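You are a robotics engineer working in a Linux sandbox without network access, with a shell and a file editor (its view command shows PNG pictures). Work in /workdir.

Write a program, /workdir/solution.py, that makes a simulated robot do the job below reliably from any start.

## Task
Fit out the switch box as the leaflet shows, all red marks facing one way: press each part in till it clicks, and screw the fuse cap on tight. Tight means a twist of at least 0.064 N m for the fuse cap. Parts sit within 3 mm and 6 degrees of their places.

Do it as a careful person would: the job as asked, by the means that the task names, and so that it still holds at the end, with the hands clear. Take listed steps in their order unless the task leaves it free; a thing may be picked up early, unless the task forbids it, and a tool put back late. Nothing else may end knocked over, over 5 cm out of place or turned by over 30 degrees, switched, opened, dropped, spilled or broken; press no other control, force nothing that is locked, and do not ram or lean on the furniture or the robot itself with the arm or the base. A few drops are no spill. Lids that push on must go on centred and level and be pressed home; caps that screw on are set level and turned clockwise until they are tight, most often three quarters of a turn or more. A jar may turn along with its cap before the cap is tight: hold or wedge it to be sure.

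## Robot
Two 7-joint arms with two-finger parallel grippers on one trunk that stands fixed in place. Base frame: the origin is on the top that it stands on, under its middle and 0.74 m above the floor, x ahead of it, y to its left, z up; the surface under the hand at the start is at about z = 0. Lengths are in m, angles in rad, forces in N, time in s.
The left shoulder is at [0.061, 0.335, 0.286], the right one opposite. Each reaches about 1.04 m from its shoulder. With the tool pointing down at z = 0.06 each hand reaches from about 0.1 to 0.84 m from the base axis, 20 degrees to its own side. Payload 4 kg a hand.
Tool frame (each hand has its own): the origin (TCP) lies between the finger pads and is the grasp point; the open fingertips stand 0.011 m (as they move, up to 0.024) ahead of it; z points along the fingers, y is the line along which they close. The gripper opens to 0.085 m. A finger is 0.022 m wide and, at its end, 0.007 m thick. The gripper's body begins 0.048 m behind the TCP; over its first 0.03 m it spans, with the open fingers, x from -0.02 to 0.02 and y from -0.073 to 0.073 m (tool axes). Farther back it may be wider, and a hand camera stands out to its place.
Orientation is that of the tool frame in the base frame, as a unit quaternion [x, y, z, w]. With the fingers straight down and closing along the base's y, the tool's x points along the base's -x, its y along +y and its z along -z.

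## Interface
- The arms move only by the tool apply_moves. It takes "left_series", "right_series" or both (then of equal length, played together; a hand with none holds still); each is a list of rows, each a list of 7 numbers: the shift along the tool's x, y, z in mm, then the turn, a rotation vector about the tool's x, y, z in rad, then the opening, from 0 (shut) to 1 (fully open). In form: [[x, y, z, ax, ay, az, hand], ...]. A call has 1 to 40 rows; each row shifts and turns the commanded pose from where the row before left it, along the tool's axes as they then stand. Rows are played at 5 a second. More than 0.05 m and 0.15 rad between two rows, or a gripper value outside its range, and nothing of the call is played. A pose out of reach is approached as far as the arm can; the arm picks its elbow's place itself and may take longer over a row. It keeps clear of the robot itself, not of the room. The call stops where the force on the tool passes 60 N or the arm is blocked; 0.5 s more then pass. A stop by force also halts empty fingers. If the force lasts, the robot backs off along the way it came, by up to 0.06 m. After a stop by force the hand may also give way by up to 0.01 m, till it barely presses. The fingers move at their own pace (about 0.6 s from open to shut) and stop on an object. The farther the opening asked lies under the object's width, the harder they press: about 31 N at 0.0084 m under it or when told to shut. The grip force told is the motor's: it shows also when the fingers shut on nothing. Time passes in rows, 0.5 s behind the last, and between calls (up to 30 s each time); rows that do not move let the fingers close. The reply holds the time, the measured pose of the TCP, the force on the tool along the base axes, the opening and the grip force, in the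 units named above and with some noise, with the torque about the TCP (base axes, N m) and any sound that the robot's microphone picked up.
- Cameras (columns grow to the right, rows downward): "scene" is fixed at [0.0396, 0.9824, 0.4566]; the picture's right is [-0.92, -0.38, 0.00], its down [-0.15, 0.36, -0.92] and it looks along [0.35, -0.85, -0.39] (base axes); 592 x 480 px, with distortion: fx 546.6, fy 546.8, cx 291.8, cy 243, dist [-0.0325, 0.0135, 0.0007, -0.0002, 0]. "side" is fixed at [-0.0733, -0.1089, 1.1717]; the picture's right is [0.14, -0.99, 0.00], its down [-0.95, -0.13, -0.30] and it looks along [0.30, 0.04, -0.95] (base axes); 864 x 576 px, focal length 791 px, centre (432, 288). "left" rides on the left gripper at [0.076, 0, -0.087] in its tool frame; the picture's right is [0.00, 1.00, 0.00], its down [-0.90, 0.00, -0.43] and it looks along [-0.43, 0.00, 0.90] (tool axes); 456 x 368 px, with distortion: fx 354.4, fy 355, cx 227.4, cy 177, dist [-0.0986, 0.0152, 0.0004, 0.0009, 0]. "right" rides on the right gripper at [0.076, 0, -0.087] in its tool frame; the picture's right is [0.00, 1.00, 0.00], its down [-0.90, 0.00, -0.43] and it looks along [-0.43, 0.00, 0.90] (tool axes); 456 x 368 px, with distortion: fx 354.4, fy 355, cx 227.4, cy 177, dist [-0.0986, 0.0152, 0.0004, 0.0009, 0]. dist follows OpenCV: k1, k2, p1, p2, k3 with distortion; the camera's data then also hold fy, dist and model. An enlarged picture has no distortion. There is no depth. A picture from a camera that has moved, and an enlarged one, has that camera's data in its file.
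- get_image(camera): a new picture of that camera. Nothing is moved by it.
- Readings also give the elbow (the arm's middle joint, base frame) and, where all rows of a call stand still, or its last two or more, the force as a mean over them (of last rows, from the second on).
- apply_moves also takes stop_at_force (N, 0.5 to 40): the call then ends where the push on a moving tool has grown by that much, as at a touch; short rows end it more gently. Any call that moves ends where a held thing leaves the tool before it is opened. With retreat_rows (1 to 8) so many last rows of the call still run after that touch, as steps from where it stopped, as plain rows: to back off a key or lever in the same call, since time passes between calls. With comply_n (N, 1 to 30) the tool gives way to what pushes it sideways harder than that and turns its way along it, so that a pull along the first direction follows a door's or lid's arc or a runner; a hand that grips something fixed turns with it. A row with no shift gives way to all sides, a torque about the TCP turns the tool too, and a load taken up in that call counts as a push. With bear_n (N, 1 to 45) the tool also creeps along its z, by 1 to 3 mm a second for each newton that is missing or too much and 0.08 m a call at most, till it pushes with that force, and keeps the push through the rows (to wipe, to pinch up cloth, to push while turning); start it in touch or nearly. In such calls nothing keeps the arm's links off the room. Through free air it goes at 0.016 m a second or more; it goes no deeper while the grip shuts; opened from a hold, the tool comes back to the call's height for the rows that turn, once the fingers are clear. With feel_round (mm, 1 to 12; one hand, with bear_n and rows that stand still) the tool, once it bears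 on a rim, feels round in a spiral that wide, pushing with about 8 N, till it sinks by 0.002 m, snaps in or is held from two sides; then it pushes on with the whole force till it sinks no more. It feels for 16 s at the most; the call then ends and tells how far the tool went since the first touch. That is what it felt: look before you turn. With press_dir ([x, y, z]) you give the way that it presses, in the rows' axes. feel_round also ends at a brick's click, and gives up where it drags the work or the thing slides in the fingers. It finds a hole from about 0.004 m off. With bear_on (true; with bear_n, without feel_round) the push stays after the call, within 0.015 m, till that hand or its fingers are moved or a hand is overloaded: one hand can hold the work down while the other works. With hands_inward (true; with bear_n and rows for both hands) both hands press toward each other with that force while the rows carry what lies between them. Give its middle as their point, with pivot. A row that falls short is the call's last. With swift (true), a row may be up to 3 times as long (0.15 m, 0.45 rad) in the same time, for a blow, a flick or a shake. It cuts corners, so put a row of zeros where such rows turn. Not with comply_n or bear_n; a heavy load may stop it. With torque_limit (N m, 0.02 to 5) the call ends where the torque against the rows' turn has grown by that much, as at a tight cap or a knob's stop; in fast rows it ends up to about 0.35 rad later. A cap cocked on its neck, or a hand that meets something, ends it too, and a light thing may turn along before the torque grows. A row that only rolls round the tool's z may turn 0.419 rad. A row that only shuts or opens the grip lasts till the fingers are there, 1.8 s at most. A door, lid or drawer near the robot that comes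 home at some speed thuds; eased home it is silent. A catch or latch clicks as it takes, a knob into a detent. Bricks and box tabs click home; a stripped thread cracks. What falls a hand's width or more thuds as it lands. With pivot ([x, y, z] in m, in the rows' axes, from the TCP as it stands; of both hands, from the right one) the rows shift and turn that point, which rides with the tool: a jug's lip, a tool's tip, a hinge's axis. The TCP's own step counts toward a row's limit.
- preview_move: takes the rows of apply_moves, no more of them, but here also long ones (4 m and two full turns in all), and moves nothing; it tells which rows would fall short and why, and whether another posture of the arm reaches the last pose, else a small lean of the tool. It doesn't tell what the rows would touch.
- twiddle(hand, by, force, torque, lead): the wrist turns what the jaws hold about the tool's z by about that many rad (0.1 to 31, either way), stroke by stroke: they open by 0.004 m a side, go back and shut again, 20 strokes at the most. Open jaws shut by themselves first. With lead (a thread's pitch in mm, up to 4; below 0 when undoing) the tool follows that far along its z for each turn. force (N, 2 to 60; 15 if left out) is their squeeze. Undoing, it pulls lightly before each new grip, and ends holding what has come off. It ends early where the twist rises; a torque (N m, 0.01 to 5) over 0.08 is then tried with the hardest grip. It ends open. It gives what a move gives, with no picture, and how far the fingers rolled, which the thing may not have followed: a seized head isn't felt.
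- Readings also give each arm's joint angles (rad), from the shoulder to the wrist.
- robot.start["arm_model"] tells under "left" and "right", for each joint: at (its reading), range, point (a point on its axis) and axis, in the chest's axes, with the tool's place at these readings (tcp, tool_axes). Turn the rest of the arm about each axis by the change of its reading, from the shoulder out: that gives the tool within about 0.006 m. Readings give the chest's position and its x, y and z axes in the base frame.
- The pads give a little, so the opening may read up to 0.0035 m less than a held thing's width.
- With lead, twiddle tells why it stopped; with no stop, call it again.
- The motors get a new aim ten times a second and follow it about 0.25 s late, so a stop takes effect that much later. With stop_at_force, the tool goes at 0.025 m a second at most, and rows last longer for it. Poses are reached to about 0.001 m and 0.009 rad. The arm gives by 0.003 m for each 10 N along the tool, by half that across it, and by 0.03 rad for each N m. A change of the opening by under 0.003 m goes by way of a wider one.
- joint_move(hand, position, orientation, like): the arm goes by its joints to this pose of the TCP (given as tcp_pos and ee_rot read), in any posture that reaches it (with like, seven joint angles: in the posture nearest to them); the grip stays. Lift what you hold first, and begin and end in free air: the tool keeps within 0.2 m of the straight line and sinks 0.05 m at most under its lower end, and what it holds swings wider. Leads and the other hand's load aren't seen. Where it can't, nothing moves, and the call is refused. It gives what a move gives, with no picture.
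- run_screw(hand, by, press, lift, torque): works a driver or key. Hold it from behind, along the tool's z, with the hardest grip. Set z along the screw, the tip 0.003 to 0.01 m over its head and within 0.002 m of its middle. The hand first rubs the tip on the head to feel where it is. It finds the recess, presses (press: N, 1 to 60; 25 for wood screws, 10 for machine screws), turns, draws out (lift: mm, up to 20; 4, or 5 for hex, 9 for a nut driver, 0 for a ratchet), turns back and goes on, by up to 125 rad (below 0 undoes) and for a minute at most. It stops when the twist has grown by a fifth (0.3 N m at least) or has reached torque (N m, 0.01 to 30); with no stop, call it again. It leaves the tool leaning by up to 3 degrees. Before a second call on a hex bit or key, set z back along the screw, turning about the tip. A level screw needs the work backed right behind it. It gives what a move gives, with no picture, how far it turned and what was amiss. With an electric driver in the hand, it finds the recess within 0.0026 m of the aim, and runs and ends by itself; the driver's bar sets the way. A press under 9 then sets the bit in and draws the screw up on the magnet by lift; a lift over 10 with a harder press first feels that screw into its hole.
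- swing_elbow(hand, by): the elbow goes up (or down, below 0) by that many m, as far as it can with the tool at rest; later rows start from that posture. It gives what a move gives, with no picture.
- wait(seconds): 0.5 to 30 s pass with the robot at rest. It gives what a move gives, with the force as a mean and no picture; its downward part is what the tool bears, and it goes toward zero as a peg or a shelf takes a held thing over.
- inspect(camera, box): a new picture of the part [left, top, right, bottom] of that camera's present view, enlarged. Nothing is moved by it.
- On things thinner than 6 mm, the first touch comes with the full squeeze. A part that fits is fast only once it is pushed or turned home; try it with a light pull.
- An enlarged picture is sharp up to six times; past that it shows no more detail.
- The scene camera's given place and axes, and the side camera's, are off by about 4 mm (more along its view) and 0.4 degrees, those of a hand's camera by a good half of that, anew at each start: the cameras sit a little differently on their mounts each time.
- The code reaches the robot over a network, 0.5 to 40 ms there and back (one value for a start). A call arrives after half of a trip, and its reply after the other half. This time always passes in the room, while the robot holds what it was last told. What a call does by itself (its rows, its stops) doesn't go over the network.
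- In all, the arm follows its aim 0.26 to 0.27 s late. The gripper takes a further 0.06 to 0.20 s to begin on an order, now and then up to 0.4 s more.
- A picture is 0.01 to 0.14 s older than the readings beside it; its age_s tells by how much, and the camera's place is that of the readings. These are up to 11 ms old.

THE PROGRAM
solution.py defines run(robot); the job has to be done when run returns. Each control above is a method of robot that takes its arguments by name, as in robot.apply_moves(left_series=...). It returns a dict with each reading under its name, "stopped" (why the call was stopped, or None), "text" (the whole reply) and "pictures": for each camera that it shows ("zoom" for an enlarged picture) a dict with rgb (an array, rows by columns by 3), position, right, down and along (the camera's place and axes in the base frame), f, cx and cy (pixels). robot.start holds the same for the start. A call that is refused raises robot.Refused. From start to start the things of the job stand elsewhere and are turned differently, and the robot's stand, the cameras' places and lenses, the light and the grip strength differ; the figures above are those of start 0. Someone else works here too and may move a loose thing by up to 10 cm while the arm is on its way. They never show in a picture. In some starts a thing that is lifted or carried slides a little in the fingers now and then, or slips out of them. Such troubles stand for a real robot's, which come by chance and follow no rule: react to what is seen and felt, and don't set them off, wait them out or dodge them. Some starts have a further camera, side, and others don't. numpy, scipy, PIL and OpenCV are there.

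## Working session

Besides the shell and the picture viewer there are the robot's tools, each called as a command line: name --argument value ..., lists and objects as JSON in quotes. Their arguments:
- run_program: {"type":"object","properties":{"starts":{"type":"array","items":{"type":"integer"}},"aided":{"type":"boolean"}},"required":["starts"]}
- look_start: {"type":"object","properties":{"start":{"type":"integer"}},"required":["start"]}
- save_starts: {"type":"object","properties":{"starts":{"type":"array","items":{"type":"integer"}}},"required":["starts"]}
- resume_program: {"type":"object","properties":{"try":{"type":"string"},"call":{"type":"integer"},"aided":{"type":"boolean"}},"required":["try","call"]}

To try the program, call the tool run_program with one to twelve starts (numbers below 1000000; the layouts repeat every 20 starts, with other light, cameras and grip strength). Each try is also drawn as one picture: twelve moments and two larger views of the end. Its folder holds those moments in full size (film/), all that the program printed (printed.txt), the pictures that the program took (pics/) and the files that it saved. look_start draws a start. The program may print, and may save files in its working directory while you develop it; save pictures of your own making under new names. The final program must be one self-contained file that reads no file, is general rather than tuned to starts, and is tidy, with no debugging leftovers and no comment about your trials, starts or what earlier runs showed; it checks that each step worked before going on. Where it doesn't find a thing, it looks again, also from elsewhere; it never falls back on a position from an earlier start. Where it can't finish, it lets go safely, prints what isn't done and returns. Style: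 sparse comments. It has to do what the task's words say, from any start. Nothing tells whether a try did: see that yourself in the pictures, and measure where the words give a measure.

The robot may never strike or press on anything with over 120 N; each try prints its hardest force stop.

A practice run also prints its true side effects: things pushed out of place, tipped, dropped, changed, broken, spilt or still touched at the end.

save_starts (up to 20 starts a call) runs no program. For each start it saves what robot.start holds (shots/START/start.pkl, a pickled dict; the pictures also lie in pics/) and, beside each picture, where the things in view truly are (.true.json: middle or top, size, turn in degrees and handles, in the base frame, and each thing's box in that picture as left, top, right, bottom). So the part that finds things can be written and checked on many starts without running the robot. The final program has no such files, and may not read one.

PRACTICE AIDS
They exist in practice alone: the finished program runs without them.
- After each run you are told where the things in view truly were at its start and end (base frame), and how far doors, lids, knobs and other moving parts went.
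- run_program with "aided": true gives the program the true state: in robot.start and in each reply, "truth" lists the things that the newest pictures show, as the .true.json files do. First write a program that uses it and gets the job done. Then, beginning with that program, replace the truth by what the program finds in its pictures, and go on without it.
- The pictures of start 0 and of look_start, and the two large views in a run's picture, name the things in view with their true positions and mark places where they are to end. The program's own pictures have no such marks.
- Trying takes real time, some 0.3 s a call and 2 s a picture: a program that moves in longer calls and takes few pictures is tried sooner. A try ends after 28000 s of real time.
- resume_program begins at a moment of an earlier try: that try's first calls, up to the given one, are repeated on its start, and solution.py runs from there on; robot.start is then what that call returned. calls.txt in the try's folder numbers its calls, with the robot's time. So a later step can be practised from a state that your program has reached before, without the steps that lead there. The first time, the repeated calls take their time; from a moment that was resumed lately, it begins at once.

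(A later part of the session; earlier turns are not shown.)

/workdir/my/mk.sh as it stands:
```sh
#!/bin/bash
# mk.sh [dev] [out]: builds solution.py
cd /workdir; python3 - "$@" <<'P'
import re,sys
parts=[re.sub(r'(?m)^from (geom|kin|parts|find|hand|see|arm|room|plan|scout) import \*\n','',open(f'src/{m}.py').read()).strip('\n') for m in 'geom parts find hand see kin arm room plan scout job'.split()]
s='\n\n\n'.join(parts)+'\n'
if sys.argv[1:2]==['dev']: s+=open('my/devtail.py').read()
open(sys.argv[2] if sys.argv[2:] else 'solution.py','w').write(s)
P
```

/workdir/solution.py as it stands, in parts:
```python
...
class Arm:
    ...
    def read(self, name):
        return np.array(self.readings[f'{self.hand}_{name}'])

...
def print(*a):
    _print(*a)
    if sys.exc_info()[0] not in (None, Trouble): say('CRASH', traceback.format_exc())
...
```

```bash
cd /workdir; cat src/scout.py
```

```text
from plan import *

LOOKS = 40
BOX_TOP = 0.042
# Heights at which a fallen part may rest on the box and on the rack.
TOPS = {'box': (0.03, 0.045), 'rack': (0.006, 0.023)}
# Heights at which ground must be seen free to count as bare: some parts stand on thin pins.
LEVELS = (0.004, 0.022)


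def cells(P):
    index = ((P - GROUND[0, 0]) / CELL)[..., :2].round().astype(int)
    return tuple(np.moveaxis(index.clip(0, np.array(GROUND.shape[:2]) - 1), -1, 0))


def around(p, radius):
    return p + np.concatenate([level(ring(r, 12), 0) for r in np.arange(0, radius, 0.004)])


class Scout:
    """Finds things with the hand cameras and keeps track of them."""

    def __init__(self, room):
        self.room, self.wanted, self.box_used = room, dict(PARTS), False
        self.doubt()

    def doubt(self, spot=None):
        """Forgets which ground was seen bare, so that it is looked over anew, first round the spot."""
        self.clear = np.zeros((*GROUND.shape[:2], len(LEVELS)), bool)
        self.odd, self.interest = np.zeros(GROUND.shape[:2], np.float32), np.ones(GROUND.shape[:2], np.float32)
        self.top_views = collections.defaultdict(list)
        if spot is not None:
            self.odd += np.exp(-np.linalg.norm(GROUND - spot * (X + Y), axis=2) / 0.08)

    def look(self, arm, P=None, pad=0, at=None):
        """A picture in which all known things but the one looked at count as being in the way."""
        view = arm.picture(P, pad)
        others = [thing for thing in self.room.things + [arm.held] if thing and thing is not at and thing.solid]
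        view.blockers = [(gripper(arm.gap, False), arm.T, 0.001)] + [(thing.shape, thing.T, -0.0005) for thing in others]
        own = [(thing.shape, thing.T, 0) for thing in others if thing.kind in ('trunk', 'arm base') or thing is arm.held]
        for shape, T, _ in view.blockers[:1] + own:
            view.open[view.cover(shape, T, int(view.f / 100))] = 0
        if self.box_used and at is not self.room.box:
            view.account_for(self.room.box.shape, self.room.box.T)
        return view

    def visit(self, spot, distance, arms=None, eyes=()):
        """Brings a camera to where it sees the spot well, from another side than the given eyes."""
        room, found, tries = self.room, [], 0
        for arm in arms or room.arms:
            if not arm.held:
                arm.grip(WIDEST)
        R = np.array([rot(Z, turn) @ rot(Y, lean) @ DOWN for turn in np.arange(24) * np.pi / 12 for lean in (0, 0.25, -0.25)])
        for arm in arms or room.arms:
            for far in (1, 1.25, 1.6):
                T = np.array([pose(r, spot - r @ (arm.camera[:3, 3] + arm.camera[:3, 2] * distance * far)) for r in R])
                T = aloft(T, arm.outline())
                q, valid = arm.chain.solve(T)
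                eye = (T @ arm.camera)[:, :3, 3]
                cost = 0.3 * np.abs(q - arm.q).max(1) + 4 * np.arccos(-T[:, 2, 2].clip(-1, 1)) + 3 * (far - 1)
                cost += (arm is not room.active) + 5 * max(np.linalg.norm(spot[:2] - arm.chain.shoulder[:2]) - 0.55, 0)
                cost += sum(3 * np.maximum(unit((eye - spot)[:, :2]) @ unit((other - spot)[:2]), 0) for other in eyes)
                found += [(cost[i], arm, T[i], q[i], eye[i]) for i in np.flatnonzero(valid)]
        target, tall = spot + level(ring(0.03, 6), 0.01), room.of('leaflet', 'trunk', 'arm base')
        for i, (cost, arm, T, q, eye) in enumerate(found):
            hidden = sum(t.shape.hides(apply(inv(t.T), target), apply(inv(t.T), eye)).mean() for t in tall)
            found[i] = cost + 8 * hidden, arm, T, q
        for _, arm, T, q in sorted(found, key=lambda option: option[0]):
            if room.spare(arm, q[None], arm.outline())[0] > 0.025:
                try:
                    room.travel(arm, T)
                    return arm
                except Trouble:
                    tries += 1
                    if tries > 3:
                        raise
        raise Trouble('no place to look from')

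    def look_round(self, arm, y):
        """Pictures all round from high over one side of the table, roughly balanced for colour."""
        T, views = np.array([pose(R @ DOWN, (0.3, y, 0.36)) for R in rot(Z, np.arange(5) * np.pi / 2.5)]), []
        q, valid = arm.chain.solve(T)
        for i in np.argsort(-q[:, 6] * arm.q[6]):
            if valid[i] and self.room.route(arm, T[i]):
                self.room.move(arm, T[i])
                views.append(self.look(arm))
        arm.gain = WOOD_COLOUR / wood_colour(views)
        for view in views:
            view.correct(arm.mount, arm.gain)
        return views

    def follow_table(self, arm, views):
        """Adds pictures of the table's end on the arm's side, for as long as the table proves to go on."""
        room, end = self.room, int(arm.hand == 'left')
        for _ in range(3):
            y = room.table[end, 1]
            with contextlib.suppress(Trouble):
                views.append(self.look(self.visit(np.array([0.3, y, 0]), 0.42, [arm])))
            room.table = find_table(views)[0]
            if abs(room.table[end, 1] - y) < 0.03:
                break

    def survey(self):
        """Looks all round with both hands and finds the table, the leaflet, the box and the trays."""
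        room = self.room
        room.things = room.of('trunk', 'arm base')
        for arm in room.arms:
            arm.line(lifted(arm.T, 0.36 - arm.T[2, 3]))
        views = {arm: self.look_round(arm, y) for arm, y in zip(room.arms, (0.28, -0.25))}
        every = sum(views.values(), [])
        room.table, top = find_table(every)
        leaflet = Thing('leaflet', find_leaflet(every, room.table, top))
        room.box = Thing('box', find_box(SHAPES['box'], every, GROUND[::5, ::5][self.inside(GROUND[::5, ::5])]))
        room.things += [leaflet, room.box]
        room.choose_homes()
        for arm in room.arms[::-1]:
            self.calibrate(arm)
            for view in views[arm]:
                view.correct(arm.mount, arm.gain)
            self.follow_table(arm, every)
        room.choose_homes()
        fits = [refine(leaflet.shape, every, shifted(leaflet.T, -x * MM * X), FLAT, (4, 3, 2)) for x in range(0, 25, 5)]
        leaflet.T = max(fits, key=lambda T: support(leaflet.shape, every, T, 0.002))
        room.things += [Thing('tray', T) for T in find_trays(every)]
        if room.of('tray'):
            T = np.array([tray.T @ pose(R, 0.004 * Z) for tray in room.of('tray') for R in rot(Z, np.arange(4) * np.pi / 2)])
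            rack = refine(SHAPES['rack'], every, search(SHAPES['rack'], every, T, 0.006, True, 2)[0][0], FLAT)
            room.things.append(Thing('rack', rack))
        self.expect()
        for view in every:
            self.note(view)

    def expect(self):
        """Supposes missing parts that are hard to spot to be at their places on the rack."""
        for rack, (kind, at) in itertools.product(self.room.of('rack'), RACK_PLACES):
            guess = Thing(kind, rack.T @ pose(p=np.multiply(at, MM)), 0.6)
            if kind in self.missing() and all(np.linalg.norm(part.middle - guess.middle) > 0.03 for part in self.room.of(kind)):
                self.room.things.append(guess)

    def calibrate(self, arm):
        """Measures how the arm's camera sits on its mount and how it shows colours, by the box seen from all sides."""
        box = self.room.box
        for least in (0.6, 0.55, 0.5, BOX_SEEN):
            views = []
            for distance in (0.42, 0.3, 0.42, 0.3):
                self.visit(box.middle, distance, [arm], [view.eye for view in views])
                views.append(self.look(arm, box.corners, 0.015, box))
            T, mount = calibrate(box.shape, views, box.T, FLAT)
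            T = max(T, T @ pose(rot(Z, np.pi)), key=lambda T: support(box.shape, views, T, MM))
            if min(support(box.shape, [view], T)[0] for view in views) > least:
                box.T, arm.mount, arm.gain = T, mount, BOX_COLOUR / top_colour(box.shape, views, T)
                return
            self.find_box(arm)
        raise Trouble('the box was not made out')

    def find_box(self, arm):
        box, eyes = self.room.box, []
        for _ in range(3):
            self.visit(box.middle, 0.42, [arm], eyes)
            view = self.look(arm, at=box)
            eyes.append(view.eye)
            T = find_box(box.shape, [view], GROUND[::3, ::3][np.linalg.norm(GROUND[::3, ::3] - box.middle, axis=2) < 0.2])
            if support(box.shape, [view], T, 0.002)[0] > BOX_SEEN:
                box.T = T
                return self.room.choose_homes()
        raise Trouble('the box was not found')

    def track_box(self, arm):
        """Measures where the box stands now; finds it anew, from higher up, if it has been moved."""
        box = self.room.box
        view = self.look(arm, at=box)
        T = refine(box.shape, [view], box.T, (0.003, 0.003, 1e-4, 1e-4, 1e-4, 0.01))
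        there = support(box.shape, [view], T)[0] > BOX_SEEN
        if there:
            box.T = T
        else:
            self.find_box(arm)
        return there

    def inside(self, P, margin=0.02):
        return ((P[..., :2] > self.room.table[0] + margin) & (P[..., :2] < self.room.table[1] - margin)).all(-1)

    def missing(self):
        return [kind for kind, count in self.wanted.items() if sum(part.sure for part in self.room.of(kind)) < count]

    def kinds(self, framing):
        """What an unknown thing may be. The fuse is too plain to be looked for unless it is missing."""
        return [kind for kind, count in self.wanted.items()
                if count and (kind == 'frame') == framing and not (kind == 'fuse' and self.room.of(kind))]

    def fresh(self, view, framing):
        """The patches in the view that nothing known explains and where no other view showed bare ground."""
        on_table = self.inside(view.ground(np.dstack(np.indices(view.open.shape, float)[::-1]), 0.015), 0.012)
        for P in blobs(view, unclaimed(view, self.room.things) & on_table, framing):
            inside = self.inside(P)
            if inside.mean() > 0.5:
                covered = [np.unique(np.c_[cells(view.ground(view.project(P[inside]), z))], axis=0) for z in LEVELS]
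                if framing or any((~self.clear[(*covered[k].T, k)]).sum() > 2 for k in range(len(LEVELS))):
                    yield P[inside]

    def note(self, view):
        """Marks the ground that shows bare or odd, and drops parts that prove not to be there."""
        ground = bare(view) & (view.open > 0)
        for part in self.room.of(*PARTS):
            if part.kind not in ('frame', 'fuse') and view.pick(ground, apply(part.T, part.shape.spot)).mean() > 0.75:
                self.forget(part)
        size = int(0.005 * view.f / view.eye[2]) | 1
        self.clear |= view.pick(cv2.erode(np.uint8(ground), np.ones((size, size))), GROUND[:, :, None] + np.outer(LEVELS, Z)) > 0
        for P in self.fresh(view, False):
            self.odd[cells(P)] = 1

    def admit(self, part):
        """Adds a part; of several guesses at what lies in one place, the best is kept."""
        rivals = [thing for thing in self.room.things
                  if not thing.sure and (part.distance(apply(thing.T, thing.shape.cloud)) < MM).mean() > 0.15]
        best = max([part] + rivals, key=lambda thing: thing.sure + thing.fit)
        self.room.things = [thing for thing in self.room.things if thing not in rivals] + [best]

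    def forget(self, part):
        if part in self.room.things:
            self.room.things.remove(part)
        if part.sure:
            self.doubt(part.middle)
        else:
            self.clear[np.linalg.norm(GROUND - part.middle * (X + Y), axis=2) < 0.025] = True

    def settled(self, part):
        """The part set level on what it rests on, if it stands or is a fuse that lies."""
        view, shape, floor, found = part.views[-1], part.shape, self.room.floor(part.middle), []
        if part.kind in ('fuse', 'frame') and part.T[:3, 2] @ (2 * Z - unit(part.middle)) < 0:
            part.T = overturned(shape, part.T)
        R = rot(Z, np.arctan2(part.T[1, 0], part.T[0, 0]))
        if part.kind == 'fuse' and not part.upright:
            x, y, _ = np.diff(view.ground(view.project(apply(part.T, np.outer([0, 2], shape.middle))), part.middle[2]), axis=0)[0]
            R = rot(Z, np.arctan2(y, x)) @ rot(Y, np.pi / 2)
        height = np.ptp(shape.corners @ R[2]) / 2
        for z in (0.054, 0.042, 0.023, 0.011, 0.004, 0) if part.upright or part.kind == 'fuse' else ():
            T = pose(R, view.ground(view.project(part.middle), z + height) - R @ shape.middle)
            foot = apply(T, shape.cloud[shape.cloud @ R[2] + T[2, 3] < z + MM])
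            borne = any(((t.distance(foot - MM * Z) < 0) & (t.distance(foot + MM * Z) > 0)).any()
                        for t in self.room.of('tray', 'rack', 'box'))
            if abs(z + height - part.middle[2]) < 0.012 and (borne or z == floor):
                found.append(judged(part.kind, T, part.views, FLAT))
        low = part.corners[:, 2].min() - floor
        if not found and len(part.views) == 1 and abs(low) < 0.008:
            part.T = shifted(part.T, view.ground(view.project(part.middle), part.middle[2] - low) - part.middle)
        part = next((thing for thing in found if thing.fit > max(t.fit for t in found + [part] * int(low > 0)) - 0.06), part)
        if part.kind == 'knob':
            part.T = part.T @ pose(rot(Z, stripe(part.T, view)))
        return part

    def make_out(self, views, P, kinds, earlier=(), floors=(0.002,), base=None):
        """The part at the points P that is neither a known thing nor a piece of the box or other base, if there is one."""
        view, box, base = views[-1], self.room.box, base or self.room.box
        depth = np.linalg.norm(P - view.eye, axis=1).max() + 0.05
        known = [thing for thing in self.room.things if thing.solid and thing.distance(view.eye[None])[0] < depth]
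        baseless = unclaimed(view, [thing for thing in known if thing is not base])
        free = baseless & unclaimed(view, [base])

        def new(kind, T):
            P, share = skin(SHAPES[kind], T, view)
            on_top = (view.pick(baseless, P) & (P[:, 2] > BOX_TOP * (base is box)) & (base.distance(P) > 0)) @ share > 0.4
            least = 0 if kind == 'fuse holder' else 0.1  # It is as dark as the empty slots.
            return view.pick(free, P) @ share > 0.3 or on_top and np.mean([novelty(SHAPES[kind], v, T) for v in views]) > least

        part = identify(views, P, kinds, new, earlier, floors)
        if not part or any(leaflet.distance(part.middle[None])[0] < 0.018 for leaflet in self.room.of('leaflet')):
            return None
        if box.distance(part.middle[None] * (X + Y) + 0.02 * Z)[0] > 0 or new(part.kind, part.T):
            return self.settled(part)

    def scan_top(self, base):
        """Looks for a missing part on the box or the rack, with the help of the last looks at it."""
        views = list(filter(None, self.top_views[base]))
        self.top_views[base].append(None)
        arm = self.visit(base.middle + 0.03 * Z, 0.32, eyes=[view.eye for view in views])
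        if base.kind != 'box' or self.track_box(arm):
            view = self.top_views[base][-1] = self.look(arm, base.corners, 0.02)
            view.account_for(base.shape, base.T)
            x, y, _ = np.ogrid[tuple(slice(low, high, 0.003) for low, high in np.sort(base.shape.corners, axis=0)[[0, -1]].T)]
            P = apply(base.T, np.dstack(np.broadcast_arrays(x, y, TOPS[base.kind][-1])).reshape(-1, 3))
            part = self.make_out(views[-2:] + [view], P, self.missing(), (), TOPS[base.kind], base)
            if part and part.fit > 0.5:
                self.admit(part)
        self.scan(arm)

    def scan(self, arm):
        """Looks at the ground under the camera and, while parts are missing, makes out whatever is new on it."""
        room, view = self.room, self.look(arm)
        self.note(view)
        whole = cv2.erode(np.uint8(~view.cover(*view.blockers[0][:2], int(view.f / 100))), np.ones((9, 9)), borderValue=0)
        self.interest[view.pick(cv2.erode(whole * view.open, np.ones((45, 45)), borderValue=0), GROUND) > 0] *= 0.2
        for framing in (True, False):
            for P in self.fresh(view, framing):
                if not set(self.missing()) & set(self.kinds(framing)) or not framing and not view.pick(whole, P).all():
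                    continue
                close, area = view if framing else self.look(arm, P, 0.03), view.scale(P.mean(0)) ** -2
                for _ in range(3):
                    part = self.make_out([close], P, self.kinds(framing))
                    if not part or part.fit < 0.45:
                        break
                    self.admit(part)
                    P = P[~close.pick(close.cover(part.shape, part.T, int(close.f / 150)), P)]
                    if not part.solid or len(P) * area < (300 if framing else 100) * MM ** 2:
                        break

    def examine(self, arm, part):
        """Looks closely at a part and puts what is really there in its place, if anything is."""
        view, framing = self.look(arm, part.corners, 0.02, part), part.kind == 'frame'
        self.room.things.remove(part)
        raised = part.corners[:, 2].min() > 0.02
        P = apply(part.T, part.shape.spot) if framing else around(part.middle, 0.025 if raised else 0.015)
        floors = (0.03, BOX_TOP + 0.002, 0.056) if raised else (0.002,)
        seen = self.make_out([view], P, self.kinds(framing), [part], floors)
        if part.views and (raised if not seen else not seen.sure or seen.upright != part.upright):
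            both = self.make_out(part.views[-2:] + [view], P, self.kinds(framing), [part, seen or part], floors)
            if not both or both.fit > min((seen or both).fit - 0.1, 0.62) and verdict(both.shape, [view], both.T)[0] > 0.5:
                seen = both
        if not seen or seen.fit < 0.52:
            self.forget(part)
            return None
        if seen.kind == part.kind:
            if seen.kind == 'fuse' and seen.T[:3, 2] @ part.T[:3, 2] < 0:
                seen.T = overturned(seen.shape, seen.T)
            rounded = seen.kind in ROUND and (seen.kind != 'knob' or seen.T[2, 2] < 0.9)
            seen.T = min(twins(seen.shape, seen.T, rounded), key=lambda T: np.abs(T - part.T).sum())
            seen.sure |= part.sure and seen.fit > 0.8 and seen.T[:3, 2] @ part.T[:3, 2] > 0.9
        seen.failed, seen.looks, seen.inverted = part.failed, part.looks, part.inverted
        self.admit(seen)
        return seen

    def unknown(self):
        """For each ground cell, how much it is worth a look."""
        unknown = np.uint8(self.inside(GROUND) & ~self.clear.all(2))
        for thing in self.room.things:
            if thing.kind != 'tray':
                for points, _ in thing.shape.solids:
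                    hull = cv2.convexHull(np.int32(cells(apply(thing.T, points * MM))[::-1]).T.copy())
                    cv2.polylines(cv2.fillConvexPoly(unknown, hull, 0), [hull], True, 0, 5)
        return cv2.morphologyEx(unknown, cv2.MORPH_OPEN, np.ones((2, 2))) * self.interest

    def look_on(self):
        """Takes the most telling look: at a doubtful part, else at odd or unseen ground. If none is left, doubts all."""
        room, missing, unknown = self.room, self.missing(), self.unknown()
        odd, unseen = (cv2.GaussianBlur(m, (0, 0), 6) * 72 * np.pi for m in (unknown * self.odd, unknown))
        unsure = [part for part in room.of(*PARTS) if not part.sure and part.looks < 4]
        part = max(unsure, key=lambda part: part.fit + 0.2 * (part.kind in missing), default=None)
        bases = [base for base in room.of(*TOPS) if len(self.top_views[base])
                 < sum((self.odd[cells(base.middle)] > (0.08 if base is room.box else 0.3), odd.max() < 5, unseen.max() < 5))]
        if part and (odd.max() < 5 or part.kind in missing):
            part.looks += 1
            arm = self.visit(part.middle, 0.3 if part.kind == 'frame' else 0.25, eyes=[view.eye for view in part.views])
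            self.examine(arm, part)
            self.scan(arm)
        elif self.box_used and bases:
            self.scan_top(bases[0])
        elif unseen.max() > 5:
            spot = GROUND.reshape(-1, 3)[np.argmax(odd if odd.max() >= 5 else unseen)]
            self.interest[np.linalg.norm(GROUND - spot, axis=2) < 0.06] *= 0.3
            self.scan(self.visit(np.r_[spot[:2].clip(*room.table + [[0.12], [-0.12]]), 0], 0.34))
        else:
            room.things = [thing for thing in room.things if thing.sure]
            for part in room.of(*PARTS):
                part.sure, part.looks = False, 0
            self.doubt()
            self.expect()

    def seek(self, kind=None):
        """Looks about till all parts are known for sure, though not for long once the given kind is."""
        for look in range(LOOKS):
            if not self.missing():
                self.room.things = [thing for thing in self.room.things if thing.sure]
            if not self.missing() or look > 8 and any(part.sure for part in self.room.of(kind)):
                return
            with contextlib.suppress(Trouble):
                self.look_on()
```

```bash
cd /workdir; cat src/room.py src/plan.py
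```

```text
from arm import *

HIGH = 0.125
# The robot refuses to bring its arms closer together than this.
ARMS_APART = 0.011
SHELF_DEPTH, SHELF_HEIGHT = 0.25, 0.75


def carried(T, P):
    return P @ T[..., :3, :3].swapaxes(-1, -2) + T[..., None, :3, 3]


def backed(T, distance):
    return T @ pose(p=-distance * Z)


def lifted(T, height):
    T = T.copy()
    T[..., 2, 3] += height
    return T


def aloft(T, outline):
    """The tool's poses raised till hand and load pass over all that lies on the table."""
    return lifted(T, np.maximum(HIGH - carried(T, outline)[..., 2].min(-1), 0))


def shortest(length, passable):
    """The shortest way from node 0 to node 1 by passable edges, which are only checked as needed."""
    passable = functools.lru_cache(None)(passable)
    for _ in range(400):
        way, before = [0], dijkstra(length, indices=1, return_predecessors=True)[1]
        while before[way[-1]] >= 0:
            way.append(before[way[-1]])
        blocked = next((edge for edge in zip(way, way[1:]) if not passable(*edge)), None)
        if not blocked:
            return way if way[-1] == 1 else None
        length[blocked] = length[blocked[::-1]] = np.inf


class Room:
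    """What stands where, and how the arms get about in it."""

    def __init__(self, robot):
        self.readings = dict(robot.start, clicks=0)
        self.arms = [Arm(robot, hand, self.readings) for hand in ('left', 'right')]
        self.things = [Thing('trunk', np.eye(4))] + [Thing('arm base', pose(p=arm.chain.shoulder * (X + Y))) for arm in self.arms]
        self.table, self.box, self.active = np.array([[-1.0, -1], [1, 1]]), None, self.arms[0]

    @property
    def clicks(self):
        return self.readings['clicks']

    def of(self, *kinds):
        return [thing for thing in self.things if thing.kind in kinds]

    def floor(self, p):
        return 0.004 * any(np.abs(apply(inv(tray.T), p)).max() < 0.155 for tray in self.of('tray'))

    def on_box(self, part):
        P = apply(inv(self.box.T) @ part.T, part.shape.cloud)
        return ((np.abs(P[:, :2]) < (0.095, 0.075)).all(1) & (P[:, 2] > 0.02)).any()

    def other(self, arm):
        return self.arms[arm is self.arms[0]]

    def spare(self, arm, q, outline):
        """For each posture, the least distance from walls, tall things and the robot itself."""
        other = self.other(arm)
        balls, T = arm.body(q)
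        P = np.concatenate([balls[:, 5:-2], carried(T, outline)], 1)
        r = np.r_[BALLS[5:-2, 5], np.zeros(len(outline))]
        x, y, z = np.moveaxis(P, 2, 0)
        (_, right), (back, left) = self.table
        room = [back - 0.01 - x, y - right - 0.01, left + 0.05 - y, z - 0.03 + (r == 0),
                np.maximum(back - SHELF_DEPTH - x, SHELF_HEIGHT - z)]
        for thing in self.of('leaflet', 'trunk'):
            room.append(thing.distance(P.reshape(-1, 3)).reshape(x.shape) - thing.margin)
        there = other.body((other.q if other.home is None else other.home[1])[None])[0][0]
        apart = (np.linalg.norm(P[:, :, None] - there, axis=3) - BALLS[:, 5]).min(2)
        room.append(apart - ARMS_APART * (apart - r < ARMS_APART))
        own = (np.linalg.norm(P[:, :, None] - balls[:, None, :8], axis=3) - BALLS[:8, 5]).min(2)
        room.append(own - 0.015 + (np.arange(len(r)) < 8))
        return (np.min(room, 0) - r).min(1)

    def clearance(self, T, gap, skip=None):
        """The least distance of the gripper at pose T from the table and the things on it."""
        hand = gripper(gap)
        points = apply(T, hand.cloud)
        least = points[:, 2].min()
        for thing in self.things:
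            if thing is not skip and thing.solid and np.linalg.norm(thing.middle - T[:3, 3]) < thing.shape.radius + 0.26:
                P = apply(inv(T) @ thing.T, thing.shape.cloud)
                P = P[((P > hand.corners.min(0) - 0.01) & (P < hand.corners.max(0) + 0.01)).all(1)]
                near = points[np.linalg.norm(points - thing.middle, axis=1) < thing.shape.radius + 0.01]
                least = min(least, np.r_[hand.distance(P), thing.distance(near), 1].min() - thing.margin)
        return least

    def passable(self, arm, a, b, outline, leeway):
        """Whether the straight way between two postures is clear, or at least not much tighter than its ends."""
        way = np.linspace(a, b, int(np.abs(b - a).max() / 0.08) + 3)
        P = carried(arm.body(way)[1], outline)
        bow, low = np.linalg.norm(P[:, 0] - np.linspace(P[0, 0], P[-1, 0], len(P)), axis=1).max(), P[..., 2].min(1)
        if bow > 0.19 or low.min() < max(min(HIGH, low[0], low[-1]) - 0.02, min(low[0], low[-1]) - 0.045):
            return False
        spare = self.spare(arm, way, outline)
        return spare.min() > min(0.02, spare[0] - leeway, spare[-1] - leeway)

    def route(self, arm, T, refused=()):
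        """A short clear way by the joints to pose T, as poses with their postures, with no leg like a refused one."""
        chain, outline, rng = arm.chain, arm.outline(), np.random.default_rng(len(arm.barred))
        ends = np.array([arm.T, T] + [lifted(end, h) for end in (arm.T, T) for h in (0.08, 0.18)])
        known, valid = chain.solve(ends)
        if not valid[1]:
            return None
        known[0], valid[0] = arm.q, True
        hubs = np.tile(chain.solve(pose(DOWN, chain.shoulder + [0.3, 0, 0.04])[None])[0], (9, 1))
        hubs[:, 0], hubs[:, 6] = np.linspace(-2, 2, 9), known[:2, 6].mean()
        for count, leeway in ((0, 0.003), (100, 0.003), (300, 0.012)):
            mixed = rng.dirichlet([1, 1, 1], count) @ [*known[:2], hubs[4]]
            mixed += rng.normal(0, [0.5, 0.3, 0, 0.3, 0.1, 0.3, 0.2], (count, 7))
            q = np.r_[known[valid], hubs, np.array(arm.trail)[:count], mixed.clip(*(chain.range + [0.1, -0.1]).T)]
            poses = np.r_[ends[valid], arm.body(q[valid.sum():])[1]]
            spare = self.spare(arm, q, outline)
            keep = (spare > 0.02) & (carried(poses, outline)[..., 2].min(1) > HIGH - 0.001)
            keep[:valid.sum()] = spare[:valid.sum()] > min(0.02, *spare[:2] - leeway)
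            q, poses = q[keep], poses[keep]
            length = np.abs(q[:, None] - q).max(2) + 0.3
            for a, b in refused:
                length[np.ix_(np.abs(q - a).max(1) < 0.25, np.abs(q - b).max(1) < 0.25)] = np.inf
            way = shortest(np.maximum(length, length.T), lambda i, j: self.passable(arm, q[i], q[j], outline, leeway))
            if way:
                return [(poses[i], q[i]) for i in way[1:]]

    def rise(self, arm):
        T = aloft(arm.aim, arm.outline())
        if T[2, 3] > arm.aim[2, 3] + 0.003 and arm.line(T):
            raise Trouble(arm.readings['stopped'])

    def move(self, arm, T):
        self.rise(arm)
        refused = []
        while len(refused) < 7 and (way := self.route(arm, T, refused)):
            try:
                for stop, q in way:
                    arm.go(stop, q)
                return
            except Refusal:
                refused.append((arm.q, q))
        arm.barred.append(arm.chain.solve(T[None])[0][0])
        raise Trouble('no clear way')

    def park(self, arm):
        if arm.home is not None and np.abs(arm.q - arm.home[1]).max() > 0.1:
            self.move(arm, arm.home[0])

    def travel(self, arm, T):
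        """Brings the tool to T from above, with the other arm out of the way."""
        self.park(self.other(arm))
        self.active = arm
        above = aloft(T, arm.outline())
        self.move(arm, above)
        if above[2, 3] > T[2, 3] + 0.001:
            arm.go(T)

    def choose_homes(self):
        for arm, side in zip(self.arms, (1, -1)):
            R = rot(Z, side * np.linspace(0, 1.6, 17))
            T = np.array([pose(turn @ rot(Z, np.pi) @ DOWN, arm.chain.shoulder + turn @ [0.26, 0, 0.04]) for turn in R])
            q, valid = arm.chain.solve(T)
            away = np.minimum(np.linalg.norm(T[:, :2, 3] - self.box.middle[:2], axis=1), 0.5) - 0.001 * np.arange(len(T))
            k = np.argmax(away - 10 * np.maximum(0.04 - self.spare(arm, q, arm.outline()), 0) - 10 * ~valid)
            arm.home = T[k], q[k]
from room import *

# Heights of the grip above the foot (mm) for fitting a part, the most that the tool may lean then (degrees), and other heights.
HOLDS = {kind: ([25.5], 20, [14, 5]) for kind in PARTS} | {
    'frame': ([8.5], 20, []), 'fuse': ([25.5, 28], 90, [16, 5]), 'knob': ([9.5], 20, [4.5]), 'fuse cap': ([12.5, 17.5], 20, [5]),
    'adaptor': ([32.5, 39], 60, [22]), 'night lamp': ([26.5, 31], 60, [21, 49])}
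LEANS = np.radians([0, -8, 8, -16, 16, *range(30, 181, 15), *range(-165, -20, 15)])
# How far the fingertips reach past the point gripped, how far aside on the pads it lies (mm), and how little that is liked.
BITES, CORNER_BITES = [(4.5, 0, 0), (2.5, 0, 0.4), (8, 0, 0.3)], [(1.4, -9.3, 1), (1.4, 9.3, 1)]
ROUND = ('fuse', 'knob', 'fuse cap')
# Parts with a rocker or pins, which are not gripped from foot to top.
DELICATE = ('narrow switch', 'wide switch', 'adaptor', 'night lamp')
TOP_HEAVY = ('fuse', 'adaptor', 'night lamp')
STAND_OFF = 0.1


def level_turn(part):
    """The turn about its axis that brings a lying round part's y level."""
    return np.arctan2(part.T[2, 1], part.T[2, 0]) if part.kind in ROUND and abs(part.T[2, 2]) < 0.99 else 0


def pinches(part, fitting):
    """Ways to pinch the part: axes whose y is the line of closing, the point gripped, the width there, and a cost."""
    (heights, _, others), rounded = HOLDS[part.kind], part.kind in ROUND
    asides = [0] if rounded else [0, -1, 1, -2, 2] + [-4, 4] * (not fitting)
    for turn in level_turn(part) + np.arange(0, 24, 1 if rounded else 6) * np.pi / 12:
        A, on_ribs = rot(Z, turn), (part.kind == 'knob') * np.cos(KNOB_RIBS * turn / 2) ** 2
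        along, across = np.ptp(part.shape.corners @ A[:, :2], axis=0)
        for height, aside in itertools.product(heights + others * (not fitting), asides):
            p = A[:, 0] * aside * along / 10 + height * MM * Z
            dislike = 0.3 * abs(aside) + 0.06 * abs(height - heights[0]) + 0.6 * on_ribs
            if across < 0.07:
                yield A, p, across, dislike
            if part.kind == 'frame' and not fitting and abs(aside) < 2:
                yield from ((A, p + side * A[:, 1] * (across - BAR) / 2, BAR, dislike + 10 * across) for side in (-1, 1))
    if not fitting and part.kind not in DELICATE + ('frame',) and abs(part.T[2, 2]) < 0.7:
        top = rot(Z, np.arctan2(part.T[2, 1], part.T[2, 0]) + np.pi / 2)
        for side in (-1, 1):
            yield top @ rot(X, np.pi / 2) @ rot(Z, (1 + side) * np.pi / 2), part.shape.middle, 2 * part.shape.middle[2], 1


def grasps(part, fitting, floor):
    """Tool poses in the part's frame that grip it, to fit it or only to move it, and how little each is to be liked."""
    leans = LEANS[np.abs(LEANS) < np.radians(HOLDS[part.kind][1] + 1)] if fitting else LEANS
    bites = BITES + CORNER_BITES * (part.kind == 'fuse' or part.kind in ROUND and not fitting)
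    G, dislikes = [], []
    for A, p, across, dislike in pinches(part, fitting):
        for lean, R in zip(leans, A @ rot(Y, leans) @ DOWN):
            up = part.T[2, :3] @ R
            for depth, shift, more in bites:
                if up[2] < 0.05 and part.T[2] @ [*p, 1] + (up[0] * shift + up[2] * depth - 11 * abs(up[0])) * MM > floor:
                    G.append(pose(R, p + R @ [shift * MM, 0, depth * MM - tip(across)]))
                    dislikes.append(dislike + more + abs(lean))
    return np.reshape(G, (-1, 4, 4)), np.array(dislikes)


def lowest(goals, G):
    """The height of the open gripper's lowest point, for each grasp and each of the part's poses."""
    ups, like = np.unique(goals[:, 2].round(5), axis=0, return_inverse=True)
    return (carried(G, gripper(WIDEST).corners) @ ups[:, :3].T + ups[:, 3]).min(1)[:, like.ravel()]


def stations(T, back):
    """The poses that the tool passes when it works at T."""
    return np.array([T, lifted(T, 0.11), backed(T, back), aloft(backed(T, back), gripper(WIDEST).corners)])


def strain(arm, T, back):
    """How awkward it is to work at each tool pose and to come to it from back along the tool; infinite if impossible."""
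    rough = (T[:, :3] * [30, 30, 30, 40]).round().reshape(-1, 12)
    _, first, like = np.unique(rough, axis=0, return_index=True, return_inverse=True)
    T = T[first]
    cost, downward = np.full(len(T), np.inf), np.flatnonzero(T[:, 2, 2] < 0.05)
    for i in np.array_split(downward, len(downward) // 4000 + 1) if len(downward) else ():
        q, valid = arm.chain.solve(stations(T[i], back).reshape(-1, 4, 4))
        q, valid = q.reshape(4, -1, 7), valid.reshape(4, -1).all(0)
        slack = np.minimum(q - arm.chain.range[:, 0], arm.chain.range[:, 1] - q)
        slack[..., 3] = np.minimum(slack[..., 3], q[..., 3] - 0.35)
        awkward = np.arccos(-T[i, 2, 2].clip(-1, 1)) + 2 * np.maximum(0.25 - slack.min((0, 2)), 0) + 0.05 * np.abs(q[0, :, 6])
        barred = sum((np.abs(q - posture)[..., :6].max(2) < 0.3).any(0) for posture in arm.barred)
        cost[i] = np.where(valid & (np.ptp(q, axis=0).max(1) < 1) & (barred < 3), awkward + 3 * barred, np.inf)
    return cost[like.ravel()]


class Planner:
    """Chooses the arm, the grasp and where a part is put."""

    def __init__(self, room):
        self.room = room

    def free(self, arm, T, gap, back):
        q, valid = arm.chain.solve(stations(T, back))
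        return (valid.all() and self.room.spare(arm, q[:1], gripper(gap).cloud)[0] > 0
                and self.room.spare(arm, q[2:], gripper(WIDEST).cloud).min() > 0.01)

    def opening(self, part, grasp):
        """How wide to open the fingers for the grasp, and the room that this leaves."""
        T, across = part.T @ grasp, width(part, grasp)
        shut = min(self.room.clearance(T, across + 0.002, part), self.room.clearance(backed(T, STAND_OFF), WIDEST) - 0.005)
        if shut < 0:
            return across, shut
        openings = [(gap, min(shut, self.room.clearance(T, gap))) for gap in across + np.array([0.02, 0.014, 0.008])]
        return max(openings, key=lambda option: min(option[1], 0.006))

    def can_put(self, arm, part, grasp, goal, least=0.0006):
        T, across = goal @ grasp, width(part, grasp)
        return (all(self.room.clearance(T, gap, part) > least for gap in (across - 0.003, across + 0.007))
                and self.free(arm, T, across, 0.05))

    def options(self, arms, G, cost, goals, goal_costs):
        """Arms, grasps and goals that are in reach, the best first."""
        found = []
        for arm, arm_cost in zip(arms, cost):
            i, k = np.nonzero(np.isfinite(arm_cost[:, None]) & (lowest(goals, G) > 0))
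            total = arm_cost[i] + goal_costs[k] + strain(arm, goals[k] @ G[i], 0.05)
            found += [(total[n], arm, i[n], goals[k[n]]) for n in np.flatnonzero(np.isfinite(total))]
        return sorted(found, key=lambda option: option[0])

    def transfer(self, part, goals, goal_costs, fitting):
        """The best arm, grasp and goal to take the part to one of the goals, and their cost; None if there is no way."""
        G, dislike = grasps(part, fitting, self.room.floor(part.middle))
        cost = [dislike + strain(arm, part.T @ G, STAND_OFF) + 0.3 * (arm is not self.room.active) + part.failures(arm, G)
                for arm in self.room.arms]

        @functools.lru_cache(None)
        def tightness(arm, i):
            gap, room = self.opening(part, G[i])
            return max(0.004 - room, 0) / 0.004 if room > 0.0006 and self.free(arm, part.T @ G[i], gap, STAND_OFF) else np.inf

        best, least = None, np.inf
        for total, arm, i, goal in self.options(self.room.arms, G, cost, goals, goal_costs):
            if total >= least:
                break
            if total + tightness(arm, i) < least and self.can_put(arm, part, G[i], goal):
                least = total + tightness(arm, i)
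                best = arm, G[i], goal, least
        return best

    def goal(self, arm, goals, goal_costs):
        """The best of the goals for what the arm holds. The fingers may touch down just short of it."""
        for _, _, _, goal in self.options([arm], arm.grasp[None], np.zeros((1, 1)), goals, goal_costs):
            if self.can_put(arm, arm.held, arm.grasp, lifted(goal, 0.002), -0.0005):
                return goal

    def stroke(self, T, grasp):
        """The arm that best turns a part at T about its axis, the grasp to begin each stroke with, and the stroke's angle."""
        G, found = grasp @ [pose(R) for R in rot(Z, np.arange(84) * 0.1)], []
        for arm in self.room.arms:
            q, valid = arm.chain.solve(T @ G)
            spare = self.room.spare(arm, q, gripper(0.036).cloud) * (valid & np.r_[True, np.abs(np.diff(q[:, 6])) < 1])
            cost = strain(arm, T @ G, 0.05) + 0.2 * (arm is not self.room.active)
            for i, n in itertools.product(range(63), range(5, 21)):
                least, roll = spare[i:i + n + 1].min(), np.abs(q[i:i + n + 1, 6]).max()
                if least > 0.005:
                    found.append((cost[i] + 0.2 * roll + 150 * max(0.02 - least, 0) - 0.1 * n, arm, G[i], 0.1 * n))
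        return min(found, key=lambda option: option[0])[1:]

    def stages(self, part, tilts):
        """Poses with any of the tilts in which the part can be put on free ground that both arms reach, and their costs."""
        room, rng = self.room, np.random.default_rng(len(part.failed))
        spots = GROUND[::5, ::5].reshape(-1, 3)
        spots = spots[((spots[:, :2] > room.table[0] + 0.1) & (spots[:, :2] < room.table[1] - 0.1)).all(1)]
        taken = np.concatenate([apply(t.T, t.shape.cloud) for t in room.things if t is not part])
        space = cKDTree(taken[taken[:, 2] > 0.006, :2]).query(spots[:, :2])[0] - part.shape.radius
        reach = np.array([np.linalg.norm(spots[:, :2] - arm.chain.shoulder[:2], axis=1) for arm in room.arms])
        cost = 5 * np.maximum(np.abs(reach - 0.46) - 0.17, 0).sum(0) + 10 * np.maximum(0.06 - space, 0)
        cost += np.where(space < 0.01, np.inf, np.linalg.norm(spots - room.box.middle, axis=1))
        attitudes = np.unique([rot(axis, np.radians(tilt)).round(9) for tilt in tilts for axis in (X, -X, Y, -Y)], axis=0)
        R = (rot(Z, np.arange(8) * np.pi / 4)[:, None] @ attitudes @ rot(Z, -level_turn(part))).reshape(-1, 3, 3)
        goals, costs = [], []
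        while len(goals) < 4 and np.isfinite(cost.min()):
            spot = spots[np.argmin(cost)]
            goals.append(resting(part.shape, R, spot[None] + room.floor(spot) * Z))
            costs.append(cost.min() + (np.abs(R[:, 2]).max(1) < 0.99) + rng.uniform(0, 0.3 * len(part.failed), len(R)))
            cost[np.linalg.norm(spots - spot, axis=1) < 0.1] = np.inf
        return np.reshape(goals, (-1, 4, 4)), np.ravel(costs)

    def staging(self, part):
        """A plan to put the part on free ground: upright, else on its side, else upside down. It may tip the last bit."""
        tiers = ((0,) if part.kind in TOP_HEAVY else (0, 20), (90, 105), (180,))
        for tilts in ((150,), (135,), (120,)) + tiers if part.inverted else tiers:
            if plan := self.transfer(part, *self.stages(part, tilts), False):
                return plan
```

```bash
cd /workdir; my/mk.sh; wc solution.py; python3 -m pyflakes solution.py 2>&1 | head; grep -nE "open\(|pickle|imread|imwrite|truth|print\(|#" solution.py | cut -c1-170; awk 'length>130' solution.py | wc -l; python3 - <<'P'
import ast,re,collections
s=open('/workdir/solution.py').read(); t=ast.parse(s)
names=collections.Counter(re.findall(r'[A-Za-z_][A-Za-z_0-9]*',s))
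for n in ast.walk(t):
    if isinstance(n,(ast.FunctionDef,ast.ClassDef)) and names[n.name]<2: print('unused',n.name)
    if isinstance(n,ast.Name) and isinstance(n.ctx,ast.Store) and names[n.id]<2: print('unused var',n.id)
    if isinstance(n,ast.Attribute) and isinstance(n.ctx,ast.Store) and names[n.attr]<2: print('unused attr',n.attr)
P
cp solution.py my/sol_v13_plain.py
```

```text
  2084  13377 105718 solution.py
python3.13: No module named pyflakes
15:# Mean and spread of log brightness, log red/blue and log green/magenta on faces that look up.
35:# The colours of the table and of the box's top, by which the cameras are balanced, first roughly and then finely.
38:# How much it counts that a light paint shows darker than it is, as in the hand's shadow.
467:# Paints of the small features that tell parts apart.
680:# Extra room that the hands leave round things whose place is only roughly known.
888:# Balls that cover an arm: shares of foot, shoulder, elbow, wrist and TCP, and radius.
1027:# The robot refuses to bring its arms closer together than this.
1199:# Heights of the grip above the foot (mm) for fitting a part, the most that the tool may lean then (degrees), and other heights.
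1204:# How far the fingertips reach past the point gripped, how far aside on the pads it lies (mm), and how little that is liked.
1207:# Parts with a rocker or pins, which are not gripped from foot to top.
1384:# Heights at which a fallen part may rest on the box and on the rack.
1386:# Heights at which ground must be seen free to count as bare: some parts stand on thin pins.
1642:            least = 0 if kind == 'fuse holder' else 0.1  # It is as dark as the empty slots.
1758:# The leaflet's steps: kind, place of its foot in the box's frame, and height of the foot where it first touches (mm).
1767:# Opening of the fingers, and height above the foot, at which the fingertips press a part home (mm).
1771:# Parts that would unlatch their module if they were pulled out again.
2049:                print(f'Trying again: {trouble}.')
2082:            print(f'Stopped: {trouble}.')
2084:    print(f'Not done: {", ".join(left)}.' if left else 'The switch box is fitted out.')
0
unused run
```

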